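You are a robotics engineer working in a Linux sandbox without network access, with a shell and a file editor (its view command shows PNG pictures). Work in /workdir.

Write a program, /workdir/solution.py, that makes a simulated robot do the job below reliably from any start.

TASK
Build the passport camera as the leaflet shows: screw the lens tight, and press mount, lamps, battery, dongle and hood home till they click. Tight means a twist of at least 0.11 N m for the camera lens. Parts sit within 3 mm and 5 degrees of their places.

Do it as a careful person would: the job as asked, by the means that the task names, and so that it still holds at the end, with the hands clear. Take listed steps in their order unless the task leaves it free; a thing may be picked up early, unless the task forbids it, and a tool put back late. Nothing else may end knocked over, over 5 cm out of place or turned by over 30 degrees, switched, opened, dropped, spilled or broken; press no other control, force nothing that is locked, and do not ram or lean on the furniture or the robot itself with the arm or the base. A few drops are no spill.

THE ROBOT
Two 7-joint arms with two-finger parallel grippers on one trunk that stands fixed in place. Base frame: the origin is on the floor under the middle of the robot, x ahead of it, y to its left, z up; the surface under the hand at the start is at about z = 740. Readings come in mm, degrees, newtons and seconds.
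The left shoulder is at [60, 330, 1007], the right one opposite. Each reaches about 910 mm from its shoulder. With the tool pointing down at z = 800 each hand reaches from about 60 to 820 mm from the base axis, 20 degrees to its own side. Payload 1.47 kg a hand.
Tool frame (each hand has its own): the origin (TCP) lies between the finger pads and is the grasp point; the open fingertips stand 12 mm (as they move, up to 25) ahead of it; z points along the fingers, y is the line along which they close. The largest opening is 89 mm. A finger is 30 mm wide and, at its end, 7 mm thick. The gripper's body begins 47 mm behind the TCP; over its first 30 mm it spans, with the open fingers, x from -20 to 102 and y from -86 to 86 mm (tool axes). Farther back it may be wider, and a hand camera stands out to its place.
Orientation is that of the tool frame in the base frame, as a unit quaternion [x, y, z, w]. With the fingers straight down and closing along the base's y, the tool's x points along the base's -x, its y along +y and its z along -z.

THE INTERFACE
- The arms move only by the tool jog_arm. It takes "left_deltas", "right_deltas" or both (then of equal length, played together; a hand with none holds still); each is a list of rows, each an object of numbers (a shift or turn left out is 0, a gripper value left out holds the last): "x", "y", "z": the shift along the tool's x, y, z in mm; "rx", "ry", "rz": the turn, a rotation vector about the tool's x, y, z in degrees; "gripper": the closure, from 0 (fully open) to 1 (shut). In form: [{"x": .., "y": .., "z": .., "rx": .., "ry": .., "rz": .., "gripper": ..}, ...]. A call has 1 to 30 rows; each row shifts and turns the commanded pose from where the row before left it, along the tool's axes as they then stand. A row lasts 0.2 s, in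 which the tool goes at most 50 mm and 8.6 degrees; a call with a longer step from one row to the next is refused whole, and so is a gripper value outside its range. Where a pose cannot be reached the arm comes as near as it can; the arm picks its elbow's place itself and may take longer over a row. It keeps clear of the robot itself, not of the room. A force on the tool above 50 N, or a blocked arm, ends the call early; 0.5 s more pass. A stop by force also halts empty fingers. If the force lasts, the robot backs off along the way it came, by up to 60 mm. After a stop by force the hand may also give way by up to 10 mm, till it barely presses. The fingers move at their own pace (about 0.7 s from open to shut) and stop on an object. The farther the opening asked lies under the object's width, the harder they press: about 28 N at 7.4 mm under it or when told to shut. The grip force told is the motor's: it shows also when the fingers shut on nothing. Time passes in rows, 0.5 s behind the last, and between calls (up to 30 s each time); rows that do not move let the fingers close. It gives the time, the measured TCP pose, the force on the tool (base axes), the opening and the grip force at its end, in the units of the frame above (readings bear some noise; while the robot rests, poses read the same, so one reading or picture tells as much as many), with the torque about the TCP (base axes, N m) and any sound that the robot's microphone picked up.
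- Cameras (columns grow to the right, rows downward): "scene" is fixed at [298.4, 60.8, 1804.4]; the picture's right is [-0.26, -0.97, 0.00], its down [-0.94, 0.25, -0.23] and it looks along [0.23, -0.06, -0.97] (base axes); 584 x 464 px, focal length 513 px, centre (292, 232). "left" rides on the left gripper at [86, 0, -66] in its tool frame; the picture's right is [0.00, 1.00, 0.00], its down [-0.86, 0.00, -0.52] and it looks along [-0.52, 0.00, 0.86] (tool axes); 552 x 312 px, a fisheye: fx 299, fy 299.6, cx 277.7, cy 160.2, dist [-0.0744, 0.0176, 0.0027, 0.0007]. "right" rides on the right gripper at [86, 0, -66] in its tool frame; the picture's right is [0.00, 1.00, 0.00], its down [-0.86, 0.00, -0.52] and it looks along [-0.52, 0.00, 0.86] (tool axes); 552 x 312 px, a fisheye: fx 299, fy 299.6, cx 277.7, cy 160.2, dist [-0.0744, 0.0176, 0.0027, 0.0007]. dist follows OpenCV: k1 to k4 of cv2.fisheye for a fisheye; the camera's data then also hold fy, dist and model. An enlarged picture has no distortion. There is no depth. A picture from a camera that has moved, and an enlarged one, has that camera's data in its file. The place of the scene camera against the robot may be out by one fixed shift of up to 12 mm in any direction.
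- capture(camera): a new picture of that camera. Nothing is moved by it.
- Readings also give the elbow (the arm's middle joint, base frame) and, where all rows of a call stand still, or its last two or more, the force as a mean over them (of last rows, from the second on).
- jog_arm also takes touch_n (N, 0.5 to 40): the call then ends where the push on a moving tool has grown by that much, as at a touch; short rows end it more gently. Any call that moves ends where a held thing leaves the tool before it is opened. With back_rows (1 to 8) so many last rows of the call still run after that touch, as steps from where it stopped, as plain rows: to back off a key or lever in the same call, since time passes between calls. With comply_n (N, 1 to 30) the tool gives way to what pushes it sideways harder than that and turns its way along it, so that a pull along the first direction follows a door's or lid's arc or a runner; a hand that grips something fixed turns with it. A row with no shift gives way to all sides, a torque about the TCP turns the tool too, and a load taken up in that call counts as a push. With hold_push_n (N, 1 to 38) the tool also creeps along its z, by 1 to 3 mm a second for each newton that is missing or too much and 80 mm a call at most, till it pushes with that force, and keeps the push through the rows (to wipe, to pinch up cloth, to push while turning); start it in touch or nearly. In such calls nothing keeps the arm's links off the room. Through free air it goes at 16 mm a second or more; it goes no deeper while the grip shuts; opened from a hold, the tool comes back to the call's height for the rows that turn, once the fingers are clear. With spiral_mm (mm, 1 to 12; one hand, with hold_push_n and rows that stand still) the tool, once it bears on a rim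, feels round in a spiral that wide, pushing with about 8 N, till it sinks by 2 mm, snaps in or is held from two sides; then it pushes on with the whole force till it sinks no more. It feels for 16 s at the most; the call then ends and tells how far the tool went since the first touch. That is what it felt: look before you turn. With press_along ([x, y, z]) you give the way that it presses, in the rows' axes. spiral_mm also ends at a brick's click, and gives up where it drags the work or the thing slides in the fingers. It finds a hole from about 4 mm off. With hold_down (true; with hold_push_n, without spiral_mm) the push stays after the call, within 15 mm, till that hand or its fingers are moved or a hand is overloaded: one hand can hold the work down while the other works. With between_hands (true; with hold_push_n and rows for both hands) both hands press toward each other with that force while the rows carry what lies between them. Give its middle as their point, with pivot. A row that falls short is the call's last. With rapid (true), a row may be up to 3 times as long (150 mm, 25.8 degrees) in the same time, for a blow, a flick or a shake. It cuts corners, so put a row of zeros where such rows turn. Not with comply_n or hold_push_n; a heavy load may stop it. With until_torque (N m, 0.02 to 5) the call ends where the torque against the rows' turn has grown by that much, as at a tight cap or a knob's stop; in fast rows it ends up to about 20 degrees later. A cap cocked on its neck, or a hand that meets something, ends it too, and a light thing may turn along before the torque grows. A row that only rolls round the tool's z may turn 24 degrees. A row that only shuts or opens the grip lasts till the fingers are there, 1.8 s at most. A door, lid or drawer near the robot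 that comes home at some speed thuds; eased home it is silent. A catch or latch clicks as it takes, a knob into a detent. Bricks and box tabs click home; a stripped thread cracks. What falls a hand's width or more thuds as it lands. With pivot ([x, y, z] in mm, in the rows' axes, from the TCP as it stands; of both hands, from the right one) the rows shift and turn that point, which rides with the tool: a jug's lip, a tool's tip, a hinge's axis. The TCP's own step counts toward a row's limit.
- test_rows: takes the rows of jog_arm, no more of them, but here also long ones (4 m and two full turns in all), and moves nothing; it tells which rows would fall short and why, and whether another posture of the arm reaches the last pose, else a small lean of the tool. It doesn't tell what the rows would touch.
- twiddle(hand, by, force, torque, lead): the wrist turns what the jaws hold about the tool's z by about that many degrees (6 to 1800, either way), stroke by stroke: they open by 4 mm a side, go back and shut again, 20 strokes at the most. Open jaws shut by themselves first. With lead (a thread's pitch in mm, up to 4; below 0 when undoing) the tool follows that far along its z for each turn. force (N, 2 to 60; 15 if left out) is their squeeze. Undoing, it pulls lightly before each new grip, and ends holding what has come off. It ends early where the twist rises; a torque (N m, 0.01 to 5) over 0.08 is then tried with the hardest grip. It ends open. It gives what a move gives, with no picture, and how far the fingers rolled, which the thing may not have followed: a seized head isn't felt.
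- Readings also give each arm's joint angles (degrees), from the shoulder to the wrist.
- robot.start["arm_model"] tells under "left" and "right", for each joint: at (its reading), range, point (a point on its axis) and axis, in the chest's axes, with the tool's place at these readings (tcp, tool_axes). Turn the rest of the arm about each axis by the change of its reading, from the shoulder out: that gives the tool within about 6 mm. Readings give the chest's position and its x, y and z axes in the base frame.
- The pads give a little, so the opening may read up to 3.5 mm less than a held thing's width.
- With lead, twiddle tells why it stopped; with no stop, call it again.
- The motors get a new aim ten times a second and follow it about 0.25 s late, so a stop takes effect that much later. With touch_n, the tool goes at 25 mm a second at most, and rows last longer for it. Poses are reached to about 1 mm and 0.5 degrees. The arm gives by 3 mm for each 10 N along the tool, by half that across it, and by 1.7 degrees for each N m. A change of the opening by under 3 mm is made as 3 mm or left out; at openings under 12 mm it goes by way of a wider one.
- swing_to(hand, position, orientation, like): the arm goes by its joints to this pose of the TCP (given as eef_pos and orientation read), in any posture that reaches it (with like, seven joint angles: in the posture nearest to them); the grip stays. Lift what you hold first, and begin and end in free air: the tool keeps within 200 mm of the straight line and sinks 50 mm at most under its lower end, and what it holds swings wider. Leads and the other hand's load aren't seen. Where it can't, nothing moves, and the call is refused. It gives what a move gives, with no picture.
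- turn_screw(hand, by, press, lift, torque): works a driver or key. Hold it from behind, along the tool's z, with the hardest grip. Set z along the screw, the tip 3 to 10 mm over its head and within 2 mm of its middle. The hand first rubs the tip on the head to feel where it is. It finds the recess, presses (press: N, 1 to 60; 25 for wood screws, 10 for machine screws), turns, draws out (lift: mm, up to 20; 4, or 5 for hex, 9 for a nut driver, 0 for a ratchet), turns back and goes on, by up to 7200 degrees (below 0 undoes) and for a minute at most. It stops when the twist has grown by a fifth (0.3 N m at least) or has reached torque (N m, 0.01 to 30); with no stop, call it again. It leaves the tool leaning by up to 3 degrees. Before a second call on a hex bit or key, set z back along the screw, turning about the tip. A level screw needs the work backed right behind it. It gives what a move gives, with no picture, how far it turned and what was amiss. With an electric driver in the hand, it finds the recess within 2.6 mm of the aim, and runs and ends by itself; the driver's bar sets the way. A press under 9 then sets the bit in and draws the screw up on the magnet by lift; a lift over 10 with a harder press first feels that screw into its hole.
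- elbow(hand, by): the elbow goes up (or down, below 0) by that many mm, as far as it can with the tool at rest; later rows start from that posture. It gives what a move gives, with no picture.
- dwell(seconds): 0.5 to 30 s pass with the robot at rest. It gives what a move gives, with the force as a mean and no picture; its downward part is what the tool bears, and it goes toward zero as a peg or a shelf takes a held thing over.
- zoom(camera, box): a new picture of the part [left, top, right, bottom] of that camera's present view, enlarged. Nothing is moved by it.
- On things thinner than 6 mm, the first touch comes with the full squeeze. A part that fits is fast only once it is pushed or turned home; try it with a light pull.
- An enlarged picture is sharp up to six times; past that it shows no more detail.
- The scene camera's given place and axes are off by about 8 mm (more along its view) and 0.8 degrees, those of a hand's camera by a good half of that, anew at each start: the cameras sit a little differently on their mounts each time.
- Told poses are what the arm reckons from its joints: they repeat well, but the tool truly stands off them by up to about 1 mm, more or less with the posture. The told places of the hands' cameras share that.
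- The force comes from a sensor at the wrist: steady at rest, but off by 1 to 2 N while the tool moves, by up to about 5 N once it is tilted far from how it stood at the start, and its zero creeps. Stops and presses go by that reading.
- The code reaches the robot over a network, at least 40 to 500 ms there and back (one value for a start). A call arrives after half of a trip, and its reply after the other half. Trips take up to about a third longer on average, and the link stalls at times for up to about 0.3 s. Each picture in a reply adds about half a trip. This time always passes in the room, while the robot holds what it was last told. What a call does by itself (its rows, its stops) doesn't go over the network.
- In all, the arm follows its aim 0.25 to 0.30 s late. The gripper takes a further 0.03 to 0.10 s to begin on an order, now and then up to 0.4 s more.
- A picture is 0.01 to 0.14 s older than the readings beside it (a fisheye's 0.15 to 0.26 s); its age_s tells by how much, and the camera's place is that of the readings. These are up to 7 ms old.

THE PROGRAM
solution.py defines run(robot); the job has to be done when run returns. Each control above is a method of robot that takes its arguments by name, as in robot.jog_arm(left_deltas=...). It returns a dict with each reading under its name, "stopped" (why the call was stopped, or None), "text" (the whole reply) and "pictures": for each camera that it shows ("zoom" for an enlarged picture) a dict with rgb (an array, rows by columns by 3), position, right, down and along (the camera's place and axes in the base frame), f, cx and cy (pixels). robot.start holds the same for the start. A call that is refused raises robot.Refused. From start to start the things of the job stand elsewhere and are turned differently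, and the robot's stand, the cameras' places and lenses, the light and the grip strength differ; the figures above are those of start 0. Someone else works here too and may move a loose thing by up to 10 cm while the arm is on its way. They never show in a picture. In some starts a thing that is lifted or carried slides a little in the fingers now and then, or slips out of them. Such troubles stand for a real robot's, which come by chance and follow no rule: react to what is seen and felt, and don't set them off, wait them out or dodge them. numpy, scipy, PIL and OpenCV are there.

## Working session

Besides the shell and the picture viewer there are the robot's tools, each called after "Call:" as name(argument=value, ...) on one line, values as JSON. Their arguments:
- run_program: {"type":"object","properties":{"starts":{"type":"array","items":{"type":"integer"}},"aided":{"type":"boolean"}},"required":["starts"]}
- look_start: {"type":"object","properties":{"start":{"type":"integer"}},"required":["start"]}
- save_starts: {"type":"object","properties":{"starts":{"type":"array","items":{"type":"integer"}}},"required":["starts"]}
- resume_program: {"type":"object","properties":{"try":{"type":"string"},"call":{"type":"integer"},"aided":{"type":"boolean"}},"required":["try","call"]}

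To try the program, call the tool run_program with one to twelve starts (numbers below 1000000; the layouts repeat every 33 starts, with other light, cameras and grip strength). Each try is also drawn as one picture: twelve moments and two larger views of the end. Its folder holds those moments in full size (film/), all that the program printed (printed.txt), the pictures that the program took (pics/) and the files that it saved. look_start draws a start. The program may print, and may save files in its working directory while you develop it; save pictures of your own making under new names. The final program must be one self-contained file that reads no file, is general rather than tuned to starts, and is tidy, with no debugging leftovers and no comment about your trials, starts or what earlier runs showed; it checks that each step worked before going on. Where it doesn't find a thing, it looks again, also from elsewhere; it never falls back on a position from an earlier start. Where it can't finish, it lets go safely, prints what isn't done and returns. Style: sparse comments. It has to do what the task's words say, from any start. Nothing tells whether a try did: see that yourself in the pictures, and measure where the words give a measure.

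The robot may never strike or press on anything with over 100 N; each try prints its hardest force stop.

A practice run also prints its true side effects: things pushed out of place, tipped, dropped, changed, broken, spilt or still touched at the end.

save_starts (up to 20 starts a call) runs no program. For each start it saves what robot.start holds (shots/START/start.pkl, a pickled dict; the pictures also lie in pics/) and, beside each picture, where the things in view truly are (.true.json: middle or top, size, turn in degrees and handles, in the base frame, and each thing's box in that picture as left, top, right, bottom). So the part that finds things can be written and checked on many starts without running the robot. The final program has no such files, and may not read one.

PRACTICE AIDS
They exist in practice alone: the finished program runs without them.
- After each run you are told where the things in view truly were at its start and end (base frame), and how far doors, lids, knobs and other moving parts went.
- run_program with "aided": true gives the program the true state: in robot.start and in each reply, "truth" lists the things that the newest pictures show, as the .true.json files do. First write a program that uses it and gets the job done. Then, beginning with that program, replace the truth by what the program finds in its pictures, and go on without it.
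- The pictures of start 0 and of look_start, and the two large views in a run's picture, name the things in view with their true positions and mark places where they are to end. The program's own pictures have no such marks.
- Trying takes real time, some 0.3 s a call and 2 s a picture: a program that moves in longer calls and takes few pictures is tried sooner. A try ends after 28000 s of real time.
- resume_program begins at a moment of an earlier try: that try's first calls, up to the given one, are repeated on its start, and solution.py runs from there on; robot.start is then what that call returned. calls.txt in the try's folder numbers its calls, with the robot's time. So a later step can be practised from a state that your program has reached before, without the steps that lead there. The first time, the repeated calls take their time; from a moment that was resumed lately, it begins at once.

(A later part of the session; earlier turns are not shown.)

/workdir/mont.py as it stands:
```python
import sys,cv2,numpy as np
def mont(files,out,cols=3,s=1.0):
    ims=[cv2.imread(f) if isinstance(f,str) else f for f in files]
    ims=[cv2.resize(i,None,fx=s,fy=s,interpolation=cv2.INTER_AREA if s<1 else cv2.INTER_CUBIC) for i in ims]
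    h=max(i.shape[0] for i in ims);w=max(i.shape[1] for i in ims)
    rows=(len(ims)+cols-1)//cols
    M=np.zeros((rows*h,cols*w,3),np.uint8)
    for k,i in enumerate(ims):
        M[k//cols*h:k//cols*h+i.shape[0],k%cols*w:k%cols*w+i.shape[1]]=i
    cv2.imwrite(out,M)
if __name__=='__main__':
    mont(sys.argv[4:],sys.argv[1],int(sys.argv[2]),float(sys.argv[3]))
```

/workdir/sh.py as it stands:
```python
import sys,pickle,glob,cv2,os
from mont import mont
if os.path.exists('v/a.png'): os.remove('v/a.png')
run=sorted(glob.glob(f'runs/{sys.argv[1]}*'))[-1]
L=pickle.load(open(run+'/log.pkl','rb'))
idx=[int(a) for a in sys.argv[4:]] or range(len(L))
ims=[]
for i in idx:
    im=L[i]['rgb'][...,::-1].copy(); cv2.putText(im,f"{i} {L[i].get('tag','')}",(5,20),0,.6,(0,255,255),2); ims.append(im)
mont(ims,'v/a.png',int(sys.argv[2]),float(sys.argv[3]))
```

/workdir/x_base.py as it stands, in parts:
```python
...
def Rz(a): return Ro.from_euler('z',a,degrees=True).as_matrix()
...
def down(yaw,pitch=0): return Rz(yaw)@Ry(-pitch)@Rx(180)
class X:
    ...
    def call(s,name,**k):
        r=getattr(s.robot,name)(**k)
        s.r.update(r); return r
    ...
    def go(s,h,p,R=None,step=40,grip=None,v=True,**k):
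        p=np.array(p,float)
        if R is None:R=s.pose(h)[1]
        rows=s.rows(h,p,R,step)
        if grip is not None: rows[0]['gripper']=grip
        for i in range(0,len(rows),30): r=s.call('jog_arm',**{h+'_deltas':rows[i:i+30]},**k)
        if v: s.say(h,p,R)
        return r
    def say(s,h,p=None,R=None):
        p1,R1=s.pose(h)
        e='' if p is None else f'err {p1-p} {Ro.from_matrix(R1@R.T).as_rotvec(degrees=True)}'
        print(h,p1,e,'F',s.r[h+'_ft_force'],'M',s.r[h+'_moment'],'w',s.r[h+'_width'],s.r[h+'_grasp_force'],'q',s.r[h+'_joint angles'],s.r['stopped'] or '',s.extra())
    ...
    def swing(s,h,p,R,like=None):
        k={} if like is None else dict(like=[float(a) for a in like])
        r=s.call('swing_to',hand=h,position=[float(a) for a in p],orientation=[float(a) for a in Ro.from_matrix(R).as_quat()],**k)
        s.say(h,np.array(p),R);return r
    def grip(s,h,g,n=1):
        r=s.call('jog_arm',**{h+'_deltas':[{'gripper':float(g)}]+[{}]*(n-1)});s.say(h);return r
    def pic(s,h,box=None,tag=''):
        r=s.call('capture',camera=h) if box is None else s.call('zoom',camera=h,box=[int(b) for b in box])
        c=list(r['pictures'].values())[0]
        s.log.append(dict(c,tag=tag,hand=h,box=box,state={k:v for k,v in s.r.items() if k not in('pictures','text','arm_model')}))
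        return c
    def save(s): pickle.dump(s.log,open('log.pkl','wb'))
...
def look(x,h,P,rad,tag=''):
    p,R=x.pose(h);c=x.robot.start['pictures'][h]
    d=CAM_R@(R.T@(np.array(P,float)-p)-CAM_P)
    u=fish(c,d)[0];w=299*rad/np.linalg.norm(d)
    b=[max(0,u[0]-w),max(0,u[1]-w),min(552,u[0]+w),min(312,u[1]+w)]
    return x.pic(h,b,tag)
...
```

View /workdir/v/a.png

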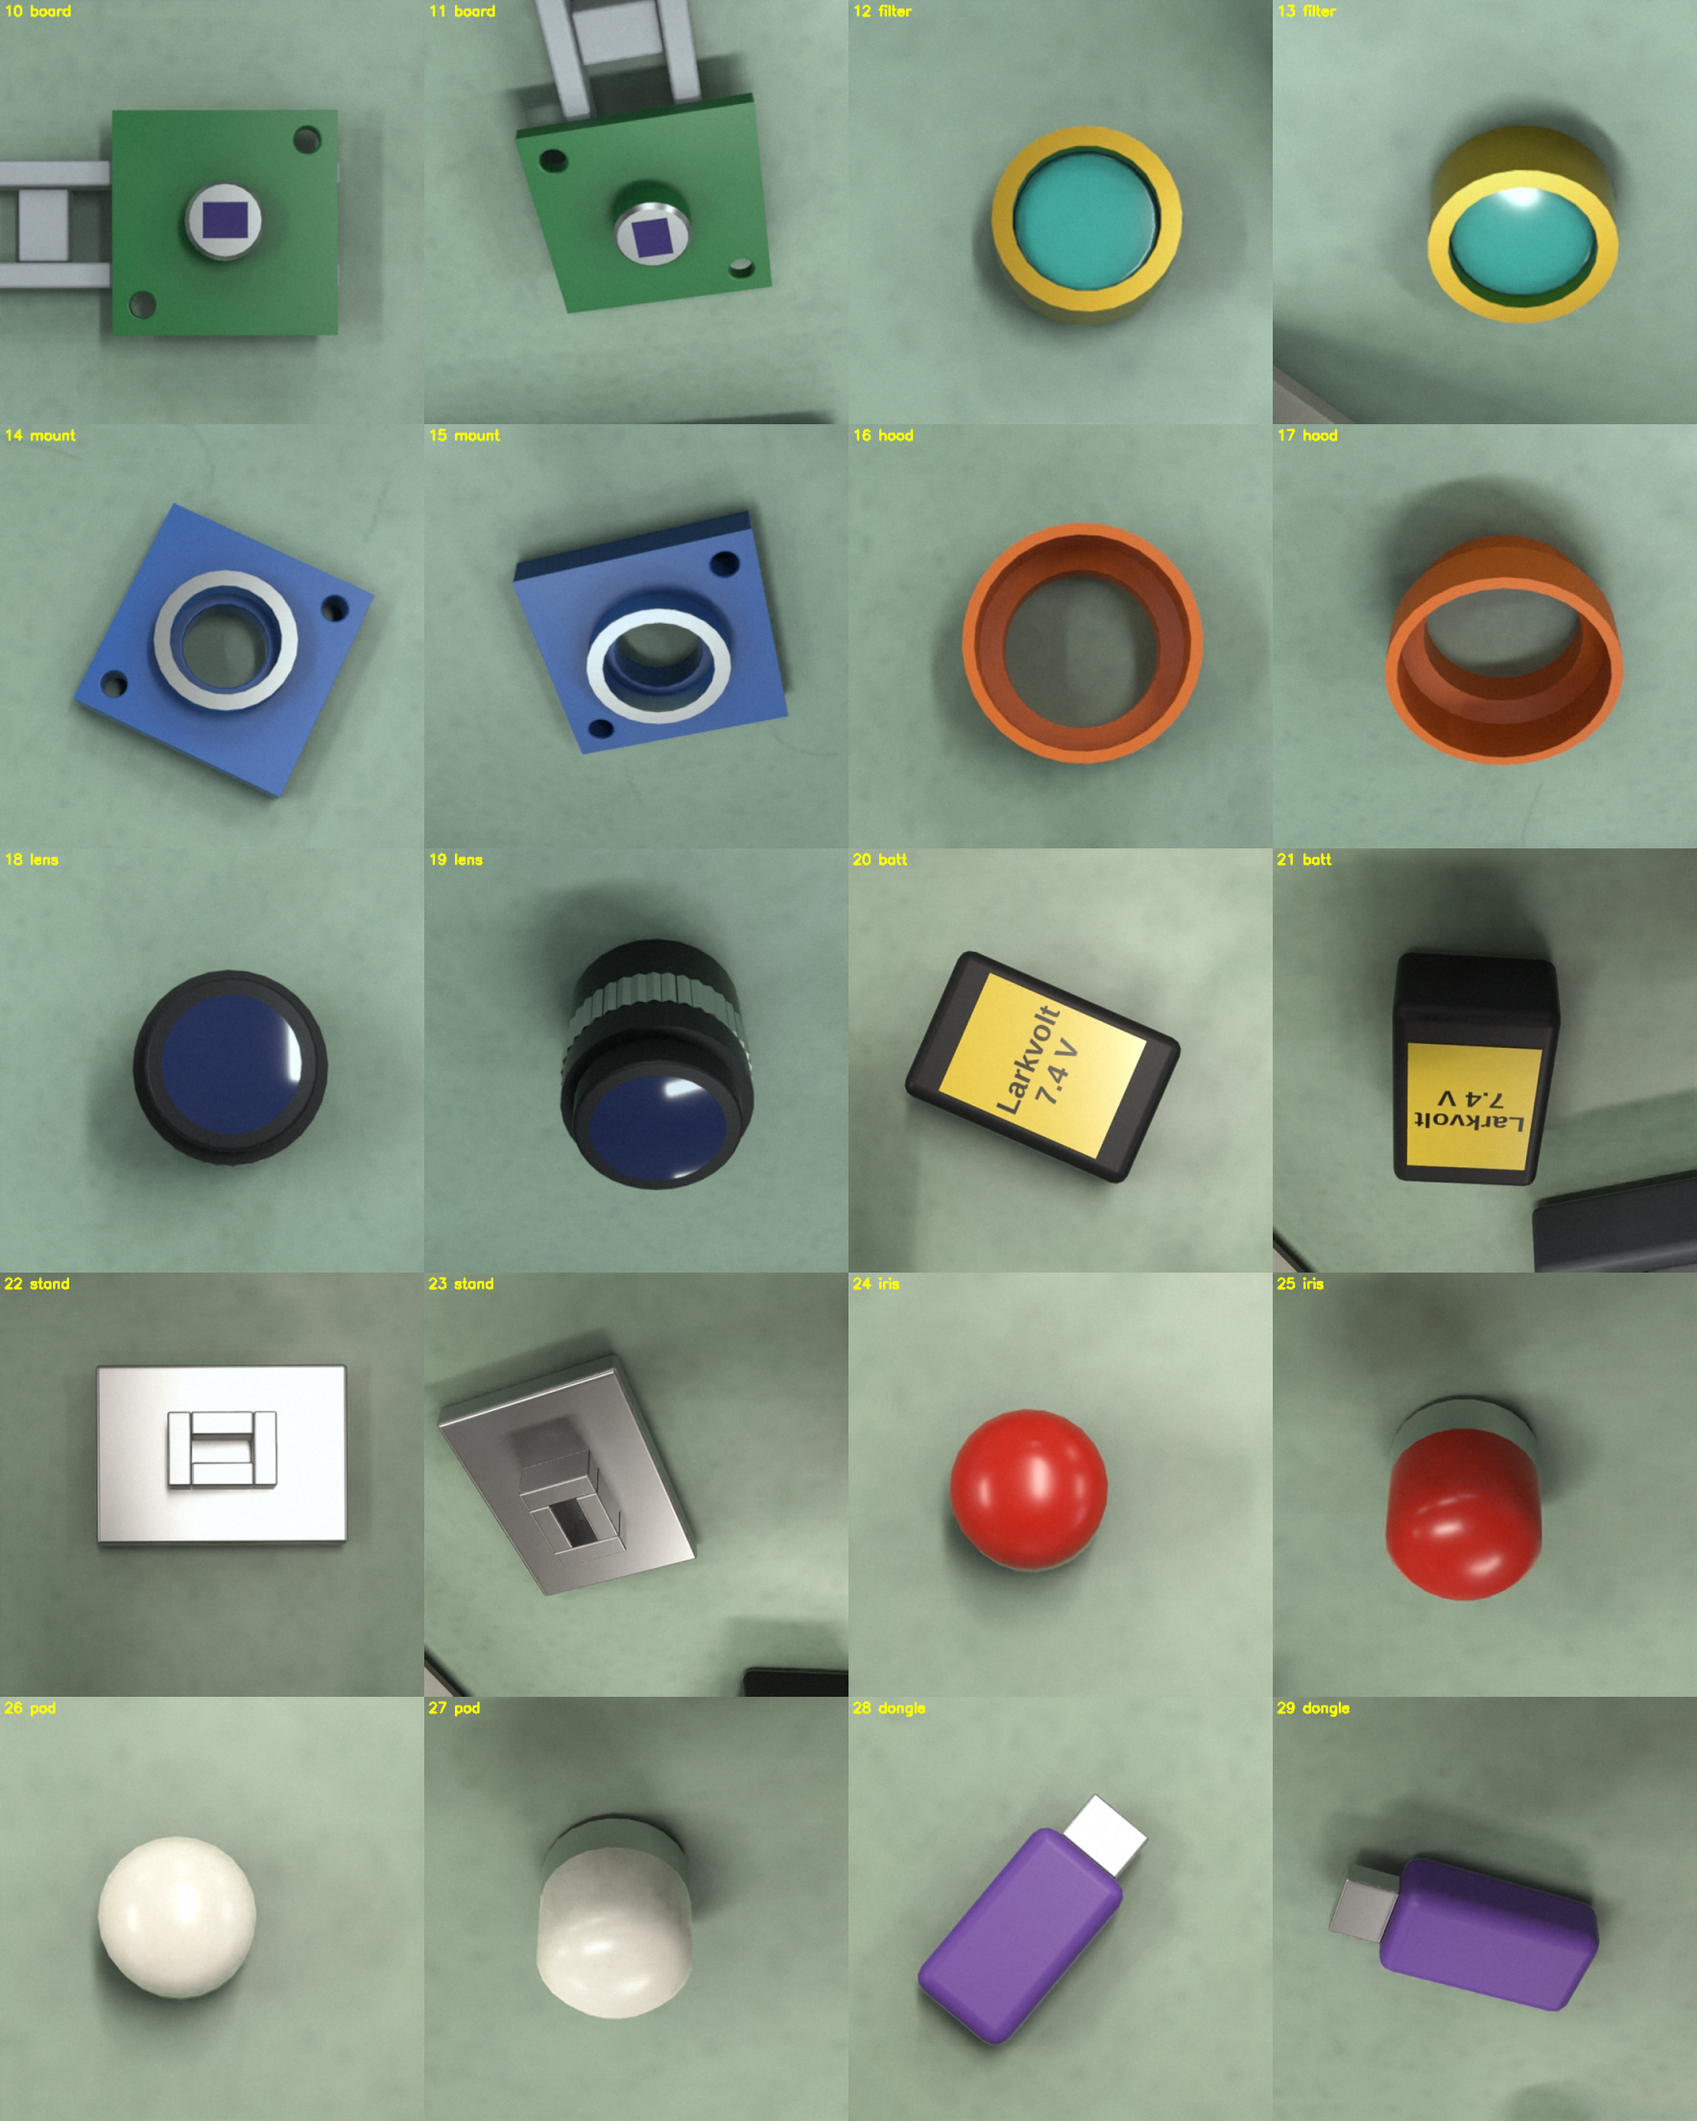

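```bash
cd /workdir; python3 - <<'E'
import pickle,glob,numpy as np
from x_base import *
L=pickle.load(open(glob.glob('runs/005*/log.pkl')[0],'rb'))
for c in L[::3]:
    h=c['hand'];s=c['state'];p=np.array(s[h+'_eef_pos']);R=Ro.from_quat(s[h+'_orientation']).as_matrix()
    C=np.array([c['right'],c['down'],c['along']])
    print(h,R.T@(c['position']-p),Ro.from_matrix(CAM_R.T@C@R).as_rotvec(degrees=True),c['f'],c['cx'],c['cy'],c['box'] and np.round(c['box']))
for s in range(1,6):
  d=pickle.load(open(f'shots/{s}/start.pkl','rb'))
  for h in('left','right'):
    c=d['pictures'][h];p=np.array(d[h+'_eef_pos']);R=Ro.from_quat(d[h+'_orientation']).as_matrix();C=np.array([c['right'],c['down'],c['along']])
    print(s,h,R.T@(c['position']-p),Ro.from_matrix(CAM_R.T@C@R).as_rotvec(degrees=True))
E
python3 sh.py 005 3 1 0 3 8
```

```text
left [ 85.98  -0.22 -67.19] [ 0.05  0.   -0.08] 446.3 277.5 341.3 [134.   0. 421. 261.]
left [ 86.1   -0.49 -67.72] [-0.07  0.05 -0.04] 446.3 277.5 340.2 [134.   0. 421. 262.]
left [ 86.24   0.11 -66.97] [ 0.03  0.07 -0.2 ] 448.1 278.7 340.5 [134.   0. 421. 262.]
left [ 85.75  -0.26 -67.37] [ 0.   -0.08 -0.11] 446.3 275.1 340.2 [134.   0. 423. 263.]
left [ 86.56  -0.15 -67.57] [ 0.03 -0.04 -0.03] 2059.2 270.1 465.0 [242.  97. 316. 171.]
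left [ 86.31  -0.39 -67.12] [-0.02 -0.07  0.09] 1156.1 279.0 390.7 [210.  66. 345. 201.]
left [ 86.37  -0.74 -66.99] [0.09 0.   0.  ] 1157.2 278.7 388.5 [211.  67. 345. 201.]
right [ 86.93  -0.6  -66.36] [-0.13 -0.08 -0.15] 1146.2 276.6 389.8 [210.  66. 345. 201.]
right [ 86.1   -0.46 -65.66] [-0.02  0.01 -0.09] 2059.2 294.7 465.0 [238.  97. 313. 171.]
right [ 86.83  -0.67 -65.8 ] [-0.05 -0.    0.1 ] 2059.2 270.1 465.0 [242.  97. 316. 171.]
1 left [ 86.1  -0.6 -67. ] [ 0.03  0.04 -0.07]
1 right [ 86.73  -0.53 -65.83] [ 0.05  0.1  -0.06]
2 left [ 86.2  -0.4 -67.1] [ 0.02 -0.   -0.01]
2 right [ 86.73  -0.49 -65.93] [-0.02  0.01 -0.04]
3 left [ 85.9  -0.3 -66.9] [ 0.07 -0.07  0.06]
3 right [ 86.4   -0.67 -65.9 ] [ 0.   -0.04  0.12]
4 left [ 86.3  -0.3 -67.3] [0.01 0.06 0.02]
4 right [ 86.47  -0.5  -65.87] [ 0.02  0.01 -0.03]
5 left [ 86.07  -0.6  -66.97] [ 0.01 -0.06 -0.02]
5 right [ 86.63  -0.43 -65.63] [-0.01  0.06 -0.06]
```

View /workdir/v/a.png

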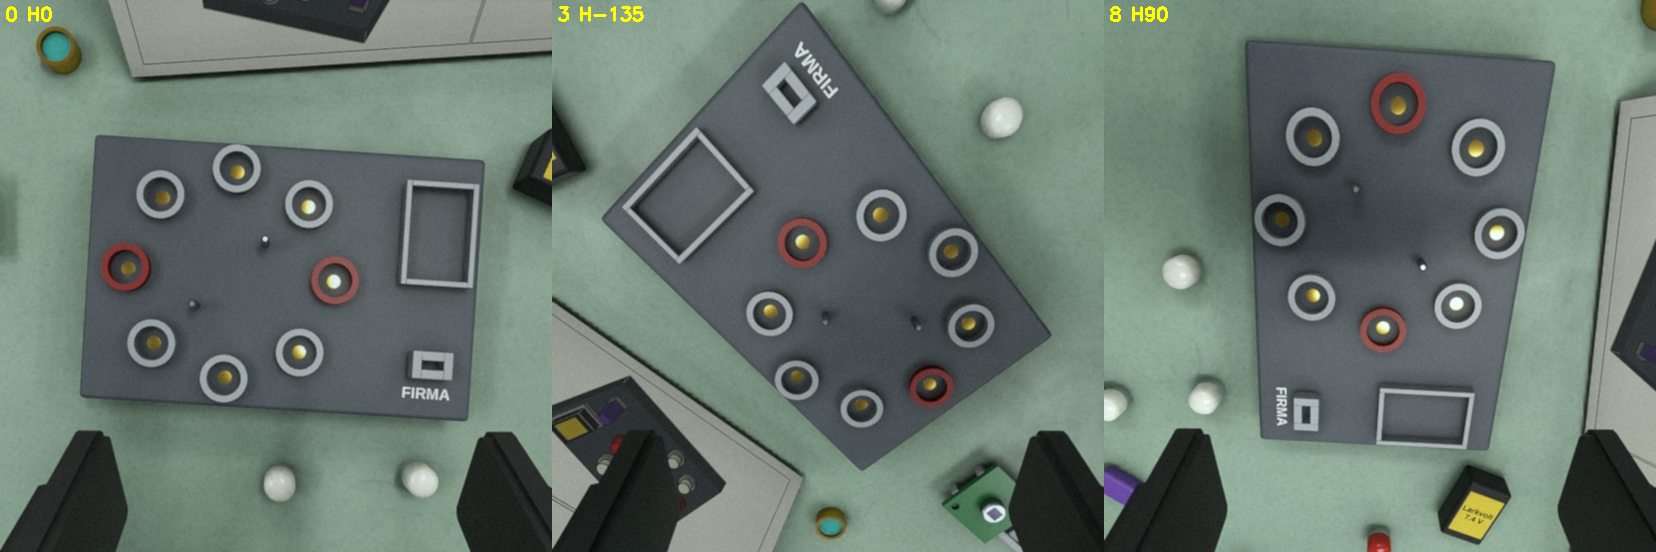

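```bash
cd /workdir; cat > x_fit.py <<'E'
import numpy as np,cv2,pickle,glob
from scipy.optimize import least_squares
from scipy.ndimage import map_coordinates,gaussian_filter
from x_base import *
def load(run): return pickle.load(open(sorted(glob.glob(f'runs/{run}*/log.pkl'))[-1],'rb'))
def camera(c,cal):
    C=np.array([c['right'],c['down'],c['along']]);C=Ro.from_matrix(C).as_matrix()
    return c['position']+C.T@cal[:3],Ro.from_rotvec(cal[3:6],degrees=True).as_matrix()@C
PIX=0.5
def proj(c,cal,P):
    p,C=camera(c,cal);d=(P-p)@C.T
    return np.stack([c['cx']+c['f']*d[:,0]/d[:,2],c['cy']+c['f']*d[:,1]/d[:,2]],-1)-PIX
def circ(cx,cy,z,r,n=32,a0=0,a1=360):
    a=np.radians(a0+(a1-a0)*(np.arange(n)+.5)/n)
    return np.stack([cx+r*np.cos(a),cy+r*np.sin(a),z+0*a],-1),np.stack([-np.sin(a),np.cos(a),0*a],-1)
def line(a,b,n=8,m=.1):
    a=np.array(a,float);b=np.array(b,float);t=np.linspace(m,1-m,n)[:,None]
    return a+(b-a)*t,np.tile((b-a)/np.linalg.norm(b-a),(n,1))
def rectm(cx,cy,z,w,h,n=8,m=.12):
    q=[(cx+w/2,cy-h/2,z),(cx+w/2,cy+h/2,z),(cx-w/2,cy+h/2,z),(cx-w/2,cy-h/2,z)]
    return cat([line(q[i],q[(i+1)%4],n,m) for i in range(4)])
def cat(L): return np.concatenate([l[0] for l in L]),np.concatenate([l[1] for l in L])
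def search(c,cal,P,T,rng,W=None):
    # W: per point colour weights, inside minus outside
    u=proj(c,cal,P);t=proj(c,cal,P+.1*T)-u;t/=np.linalg.norm(t,axis=1)[:,None]
    n=np.stack([-t[:,1],t[:,0]],-1)
    s=np.arange(-rng-1,rng+1.01,.5)
    im=c.setdefault('sm',gaussian_filter(c['rgb'].astype(np.float32),(.8,.8,0)))
    prof=0
    for k in(-1.5,0,1.5):
        q=u[:,None]+n[:,None]*s[None,:,None]+k*t[:,None]
        prof=prof+cv2.remap(im,q[...,0].astype(np.float32),q[...,1].astype(np.float32),cv2.INTER_LINEAR)/3
    g=prof[:,:-2]-prof[:,2:]
    G=np.linalg.norm(g,axis=2) if W is None else np.where(np.abs(W).sum(1)[:,None]>0,np.einsum('ijk,ik->ij',g,W),np.linalg.norm(g,axis=2))
    i=np.clip(G[:,1:-1].argmax(1)+1,1,G.shape[1]-2);j=np.arange(len(P))
    a,b,d=G[j,i-1],G[j,i],G[j,i+1]
    off=s[1:-1][i]+.5*np.clip(.5*(a-d)/(a-2*b+d-1e-6),-1,1)
    ok=(b>2)&(b>=a)&(b>=d)&(u>3).all(1)&(u<549).all(1)
    return u+n*off[:,None],n,ok
def bundle(views,model,x0,rngs,free=None,prior=None):
    x=np.array(x0,float)
    for rng in rngs:
        obs=[]
        for k,c in enumerate(views):
            cal,P,T,W=model(x,k);obs.append(search(c,cal,P,T,rng,W))
        def res(x):
            out=[]
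            for k,c in enumerate(views):
                cal,P,T,W=model(x,k);q,n,ok=obs[k];out.append((((proj(c,cal,P)-q)*n).sum(1))[ok])
            if prior: out.append(prior(x))
            return np.concatenate(out)
        s=least_squares(res,x,loss='cauchy',f_scale=max(.3,rng/6),max_nfev=15);x=s.x
    r=res(x);print('n',len(r),'med',np.median(np.abs(r)).round(3),'inl',(np.abs(r)<1).mean().round(2))
    return x
def draw(c,cal,P,s=1):
    im=cv2.resize(c['rgb'][...,::-1],None,fx=s,fy=s,interpolation=cv2.INTER_CUBIC).copy()
    for u in (proj(c,cal,P)+.5)*s-.5: cv2.circle(im,(int(u[0]*8),int(u[1]*8)),8,(255,0,255),-1,cv2.LINE_AA,3)
    return im
E
cat > t1.py <<'E'
from x_fit import *
from mont import mont
L=load('005')[:10]
def rings(x0,R,ro,ri,z):
    out=[];W=[]
    for k in range(8):
        a=np.radians(45*k);w=np.array([1,-.5,-.5]) if k%4==0 else np.ones(3)/3
        out+=[circ(x0+R*np.cos(a),R*np.sin(a),z,ro,24),circ(x0+R*np.cos(a),R*np.sin(a),z,ri,24)];W+=[np.tile(-w,(24,1)),np.tile(w,(24,1))]
    return *cat(out),np.concatenate(W)
def m(x,k):
    P,T,W=rings(-30,x[10],x[11],x[12],x[13]);R=Rz(x[8])
    return x[:6],P@R.T+[x[6],x[7],740],T@R.T,-W
x0=np.array([0,0,0,0,0,0,619,20,-93,0,62,14,10,31.])
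mont([draw(L[k],*m(x0,k)[:2]) for k in(0,3,8)],'v/a.png',3)
x=bundle(L,m,x0,[14,10,8,6,4,3,2,2],prior=lambda x:np.r_[x[:6]*.01,x[9]]);print(x)
mont([draw(L[k],*m(y,k)[:2]) for y in (x,) for k in(0,3,8)],'v/a.png',3)
np.save('x1.npy',x)
E
python3 t1.py
```

```text
n 3840 med 0.222 inl 0.99
[ -4.89   2.37 -28.    -0.04  -0.22   0.63 619.61  23.77 -92.99  -0.    65.74  14.9   10.59  32.02]
```

View /workdir/v/a.png

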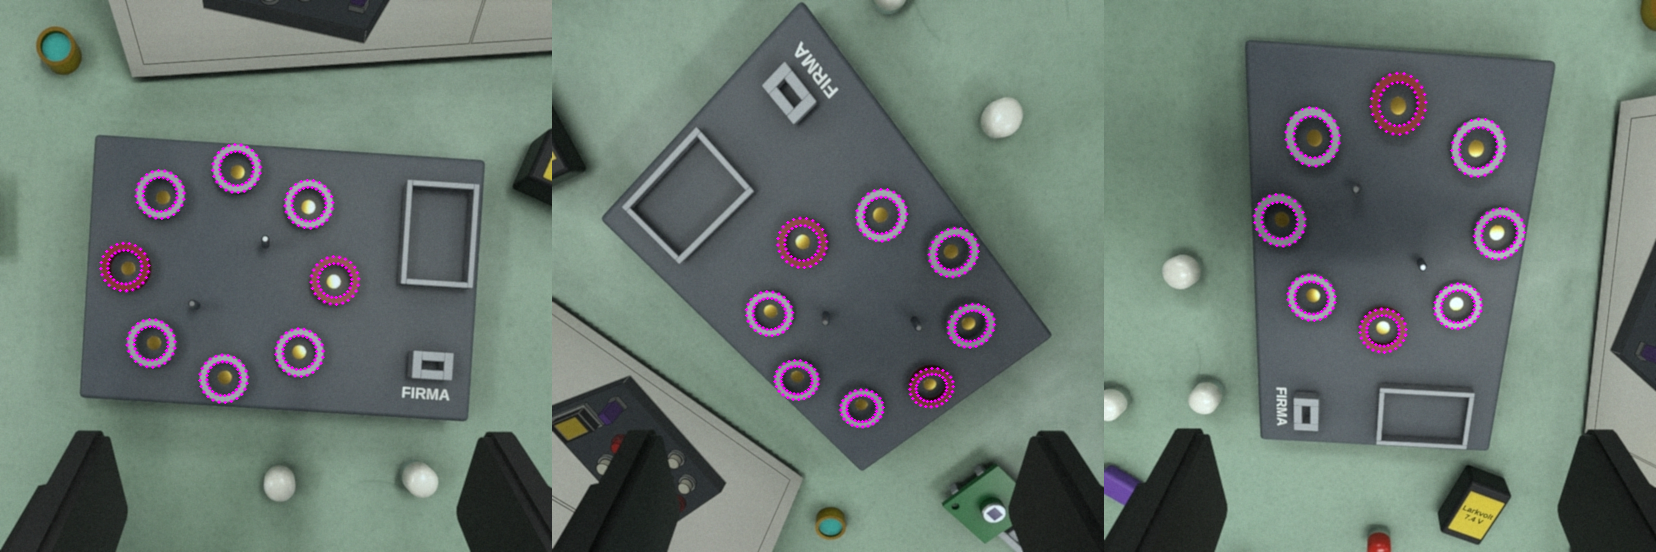

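```bash
cd /workdir; cat > t1.py <<'E'
from x_fit import *
from mont import mont
L=load('005')[:10]
names='c0 c1 c2 r0 r1 r2 x y yaw x0 R ro ri zr zt bx by bw bh bt zb ux uy uw uh uiw uih zu zg rg'.split()
x0=np.array([-4,2,0,0,0,.6,619,20,-93,-34,60,13.5,9.7,32,25,90,32,44,62,4,31,92,-46,25,16,13,6,33,26,5.])
def m(x,k):
    g=dict(zip(names,x));out=[];W=[];br=np.ones(3)/3
    def add(e,w): out.append(e);W.append(np.tile(w,(len(e[0]),1)))
    for j in range(8):
        a=np.radians(45*j);w=np.array([1,-.5,-.5]) if j%4==0 else br
        cx,cy=g['x0']+g['R']*np.cos(a),g['R']*np.sin(a)
        add(circ(cx,cy,g['zr'],g['ro'],24),w);add(circ(cx,cy,g['zr'],g['ri'],24),-w)
        add(circ(cx,cy,g['zg'],g['rg'],8),np.array([1,0,-1.]))
    add(rectm(g['bx'],g['by'],g['zb'],g['bw'],g['bh'],12),br);add(rectm(g['bx'],g['by'],g['zb'],g['bw']-2*g['bt'],g['bh']-2*g['bt'],12),-br)
    add(rectm(g['ux'],g['uy'],g['zu'],g['uw'],g['uh'],6),br);add(rectm(g['ux'],g['uy'],g['zu'],g['uiw'],g['uih'],4,.25),-br)
    e=rectm(0,0,g['zt'],230,155,25,.05)
    R=Rz(x[8]);cam=R.T@(L[k]['position']-[619,20,740]);nrm=np.cross(e[1],[0,0,1]);vis=((cam-e[0])*nrm).sum(1)<-20
    add((e[0][vis],e[1][vis]),-br)
    P,T=cat(out)
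    return x[:6],P@R.T+[x[6],x[7],740],T@R.T,-np.concatenate(W)
x=bundle(L,m,x0,[10,8,6,4,3,3,2,2],prior=lambda x:np.r_[x[:6]*.01,(x[14]-25)*10]);print(dict(zip(names,x.round(2).tolist())))
ims=[]
for k in (0,8):
    cal,P,_,_=m(x,k);R=Rz(x[8])
    pins=np.array([[x[9]+s*20,s*20,z] for s in(1,-1) for z in(25,41)])@R.T+[x[6],x[7],740]
    ims.append(draw(L[k],cal,np.r_[P,pins],2)[80:900,140:1000])
mont(ims,'v/a.png',2)
np.save('x1.npy',x)
E
python3 t1.py
```

```text
n 5981 med 0.259 inl 0.94
{'c0': -3.84, 'c1': -0.65, 'c2': -5.58, 'r0': -0.05, 'r1': 0.01, 'r2': -0.0, 'x': 619.45, 'y': 21.03, 'yaw': -93.66, 'x0': -30.1, 'R': 60.61, 'ro': 9.77, 'ri': 13.73, 'zr': 31.45, 'zt': 20.84, 'bx': 69.8, 'by': 30.32, 'bw': -3.07, 'bh': 53.57, 'bt': -3.07, 'zb': 32.35, 'ux': 96.5, 'uy': -50.62, 'uw': 28.0, 'uh': 15.83, 'uiw': 8.16, 'uih': 5.04, 'zu': 34.48, 'zg': 25.52, 'rg': -3.92}
```

View /workdir/v/a.png

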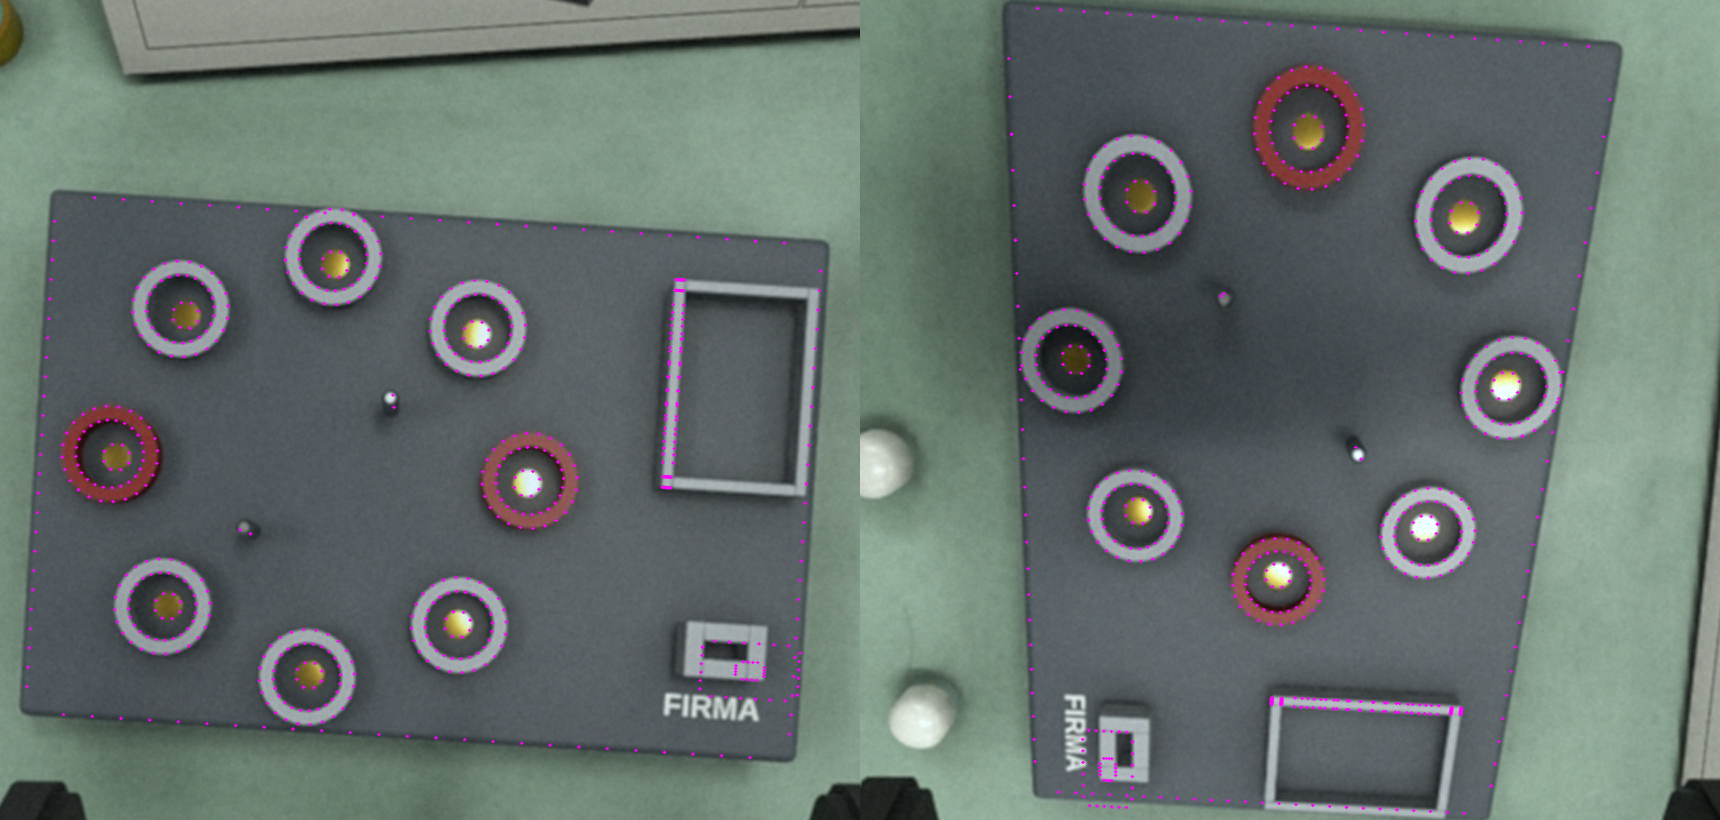

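```bash
cd /workdir; sed -i 's/T@R.T,-np.concatenate(W)/T@R.T,np.concatenate(W)/; s/^x0=np.array.*/x0=np.array([-4,0,-5,0,0,0,619.4,21,-93.6,-30,60.6,13.7,9.7,31.5,25,90,30,41,59,3,32,90,-45,23,15,13,5.5,34,25.5,4.])/; s/\[10,8,6,4,3,3,2,2\]/[6,4,3,3,2,2]/; s/(x\[14\]-25)\*10/(x[14]-25)*300/' t1.py; cat >> t1.py <<'E'
# free per-view pose to get pure geometry
N=len(L)
def m2(y,k):
    cal,P,T,W=m(y[:30],k);return cal+y[30+6*k:36+6*k],P,T,W
y=bundle(L,m2,np.r_[x,np.zeros(6*N)],[2,2],prior=lambda y:np.r_[(y[:9]-x[:9])*3,(y[14]-25)*300,(y[30:].reshape(-1,6)*[.3,.3,.3,2,2,2]).ravel()])
print(dict(zip(names,y.round(2).tolist())));print(y[30:].reshape(-1,6))
E
python3 t1.py
```

```text
n 6586 med 0.232 inl 0.97
{'c0': -3.59, 'c1': -0.83, 'c2': -4.89, 'r0': -0.04, 'r1': 0.11, 'r2': -0.36, 'x': 619.44, 'y': 20.93, 'yaw': -94.04, 'x0': -30.11, 'R': 60.45, 'ro': 13.7, 'ri': 9.74, 'zr': 31.41, 'zt': 25.0, 'bx': 88.69, 'by': 30.21, 'bw': 41.46, 'bh': 59.56, 'bt': 3.03, 'zb': 32.49, 'ux': 88.77, 'uy': -45.24, 'uw': 22.98, 'uh': 15.53, 'uiw': 12.77, 'uih': 5.28, 'zu': 34.41, 'zg': 25.49, 'rg': 3.92}
n 6630 med 0.073 inl 0.99
{'c0': -3.58, 'c1': -0.79, 'c2': -4.87, 'r0': -0.1, 'r1': 0.11, 'r2': -0.27, 'x': 619.43, 'y': 20.92, 'yaw': -93.95, 'x0': -29.98, 'R': 60.09, 'ro': 13.61, 'ri': 9.7, 'zr': 32.85, 'zt': 25.0, 'bx': 88.22, 'by': 30.08, 'bw': 41.29, 'bh': 59.31, 'bt': 3.03, 'zb': 33.66, 'ux': 88.22, 'uy': -45.02, 'uw': 22.91, 'uh': 15.45, 'uiw': 12.72, 'uih': 5.24, 'zu': 35.7, 'zg': 26.99, 'rg': 3.89}
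[[-0.5   0.03  0.1   0.01 -0.1  -0.01]
 [-0.69 -0.12  0.06  0.01 -0.09 -0.04]
 [-0.57 -0.06 -0.14  0.05 -0.11 -0.04]
 [ 0.28  0.67  0.13 -0.06  0.03  0.01]
 [ 0.76  0.79  0.61 -0.03  0.1   0.02]
 [ 0.4   1.67  0.51 -0.1   0.04  0.09]
 [ 0.22  0.58  0.1  -0.02  0.01  0.05]
 [ 0.51  0.7   0.54  0.04  0.06  0.05]
 [-0.09  0.64  0.17  0.01 -0.03 -0.04]
 [ 0.6   0.56  0.5  -0.06  0.08  0.07]]
```

```bash
cd /workdir; cat > t2.py <<'E'
from x_fit import *
from mont import mont
L=load('005');CL=np.array([-3.55,-.3,-4.7+1,-.1,.11,0.2])
def lathe(cam,r,z,nr,nz):
    D=np.hypot(*cam[:2]);a0=np.arctan2(cam[1],cam[0]);c=np.clip((r-nz*(cam[2]-z)/nr)/D,-1,1);out=[]
    for s in(1,-1):
        a=a0+s*np.arccos(c);P=np.stack([r*np.cos(a),r*np.sin(a),z],-1);N=np.stack([nr*np.cos(a),nr*np.sin(a),nz],-1)
        T=np.cross(cam-P,N);out.append((P,T/np.linalg.norm(T,axis=1)[:,None]))
    return cat(out)
def near(cam,z,r,span=70,n=16,far=0):
    a=np.degrees(np.arctan2(cam[1],cam[0]))+180*far;return circ(0,0,z,r,n,a-span,a+span)
def nearbox(cam,z,w,h):
    e=rectm(0,0,z,w,h,10);nrm=np.cross(e[1],[0,0,1]);k=nrm@cam0>60;return e[0][k],e[1][k]
def run(ids,pos,yaw,g0,fn,fix,rng=[25,15,10,6,4,3,3],cal=CL):
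    global cam0
    names=list(g0);V=[L[i] for i in ids]
    def m(x,k):
        global cam0
        g=dict(zip(names,x[7:]));R=Rz(x[0]);t=x[1+3*k:4+3*k]+[*pos,740]
        cam=R.T@(camera(V[k],cal)[0]-t);cam0=Rz(yaw).T@(V[k]['position']-[*pos,740]);P,T=cat(fn(g,cam,k));return cal,P@R.T+t,T@R.T,None
    x0=np.r_[yaw,np.zeros(6),list(g0.values())]
    hard=np.array([300 if n in fix else .05 for n in names])
    x=bundle(V,m,x0,rng[:3],prior=lambda x:np.r_[x[1:7]*.1,(x[7:]-x0[7:])*np.maximum(hard,8)])
    x=bundle(V,m,x,rng[3:],prior=lambda x:np.r_[x[1:7]*.1,(x[7:]-x0[7:])*hard])
    print(V[0]['tag'],x[:7],dict(zip(names,x[7:].round(2).tolist())))
    return [draw(V[k],*m(x,k)[:2]) for k in range(2)]
ims=[]
def board(g,cam,k):
    o=[rectm(0,0,g['zt'],g['w'],g['w'],14),circ(g['h'],g['h'],g['zt'],g['rh'],16),circ(-g['h'],-g['h'],g['zt'],g['rh'],16),circ(0,0,g['zs'],g['rs']),rectm(0,0,g['zs'],g['sw'],g['sh'],5,.2)]
    return o+([nearbox(cam,g['zb'],g['w'],g['w'])] if k else [])
ims+=run((10,11),(661,229),-90,dict(w=52,zt=14,h=19,rh=3.1,zs=21,rs=7.7,sw=10,sh=8,zb=10),board,('w','zb'),rng=[14,10,6,4,3,3])
def mount(g,cam,k):
    o=[rectm(0,0,g['zt'],g['w'],g['w'],14),circ(g['h'],g['h'],g['zt'],g['rh'],16),circ(-g['h'],-g['h'],g['zt'],g['rh'],16),circ(0,0,g['zs'],g['ro']),circ(0,0,g['zs'],g['ri'])]
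    return o+([nearbox(cam,g['zb'],g['w'],g['w']),near(cam,g['zl'],g['ri'],40,far=1),near(cam,g['zl'],g['rl'],40,far=1)] if k else [])
ims+=run((14,15),(802,279),-115,dict(w=52,zt=8,h=19,rh=3.1,zs=14,ro=16,ri=12.5,zb=0,zl=8,rl=10),mount,('w','zb'),rng=[14,10,6,4,3,3])
def filt(g,cam,k): return [circ(0,0,g['zt'],g['ro']),circ(0,0,g['zt'],g['ri'])]+([near(cam,0,g['ro'])] if k else [])
ims+=run((12,13),(764,160),0,dict(zt=10,ro=12,ri=9.3),filt,('ro',))
def hood(g,cam,k): return [circ(0,0,g['zt'],g['ro']),circ(0,0,g['zt'],g['ri'])]+([near(cam,g['z1'],g['ro']),near(cam,0,g['r0'],20),near(cam,0,g['r1'],40,far=1)] if k else [circ(0,0,0,g['r1'])])
ims+=run((16,17),(684,438),0,dict(zt=24,ro=26,ri=23.3,z1=12,r0=22,r1=19),hood,('ro',))
def lens(g,cam,k): return [circ(0,0,g['zt'],g['rg'])]+([near(cam,0,g['ro']),near(cam,g['zt'],g['rt'],70,far=1),lathe(cam,np.full(8,g['ro']),np.linspace(2,32,8),np.ones(8),np.zeros(8)),near(cam,g['z1'],g['ro'],60)] if k else [circ(0,0,g['z1'],g['ro'])])
ims+=run((18,19),(488,400),0,dict(zt=44,ro=21,rg=14.5,rt=18,z1=35),lens,('ro',))
mont([i[60:500,60:500] for i in ims],'v/a.png',5,.8)
E
python3 t2.py
cat x_base.py > solution.py; cat >> solution.py <<'E'
def run(robot):
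    x=X(robot)
    x.swing('right',[350,-400,950],down(0),like=[10,0,0,110,0,70,0])
    x.swing('left',[400,200,900],down(0),like=[10,0,0,110,0,70,0])
    h='left'
    for g in (0,.2,.4,.6,.8,1):
        x.go(h,[400,200,775],down(0),grip=g,v=False);x.grip(h,g)
        r=x.call('jog_arm',left_deltas=[{'z':1}]*30,touch_n=3);x.say(h)
    x.go(h,[400,150,850],down(0),grip=.78)
    x.swing('right',[400,-120,930],down(90,95))
    P=[400,150,930]
    for yaw,g in((0,.78),(90,.78),(90,0),(-90,.4)):
        x.go(h,[400,150,830],down(yaw),grip=g);look(x,'right',[400,150,910],130,'g')
    look(x,'right',[400,150,840],60,'g')
    x.pic('right')
    x.swing('right',[560,-330,900],down(90,100));x.pic('right')
    x.save()
E
```

```text
n 303 med 0.138 inl 0.96
n 301 med 0.132 inl 0.98
board [-90.02  -1.25   0.7   -0.18  -0.53   0.19   0.48] {'w': 52.0, 'zt': 13.87, 'h': 18.98, 'rh': 3.22, 'zs': 21.49, 'rs': 7.99, 'sw': 10.05, 'sh': 8.01, 'zb': 10.0}
n 362 med 0.136 inl 0.96
n 362 med 0.123 inl 0.96
mount [-115.46   -0.38    1.46    0.18   -0.17    0.61    1.19] {'w': 52.0, 'zt': 7.82, 'h': 19.01, 'rh': 3.12, 'zs': 13.88, 'ro': 16.02, 'ri': 12.45, 'zb': 0.0, 'zl': 4.29, 'rl': 12.41}
n 153 med 0.211 inl 0.99
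n 153 med 0.157 inl 0.99
filter [-10.35  -0.27   0.95   0.69   0.14   0.92   0.87] {'zt': 9.97, 'ro': 12.0, 'ri': 9.4}
n 220 med 0.134 inl 0.85
n 218 med 0.074 inl 0.94
hood [ -1.48   2.04   0.93 -23.28  -1.88 -12.86 -19.58] {'zt': 26.77, 'ro': 26.0, 'ri': 26.0, 'z1': 3.12, 'r0': 24.37, 'r1': 20.53}
n 167 med 0.168 inl 0.9
n 171 med 0.16 inl 0.92
lens [-3.81 -0.05  1.07 -0.09 -0.2   0.43  0.02] {'zt': 44.1, 'ro': 21.0, 'rg': 14.36, 'rt': 17.42, 'z1': 36.04}
```

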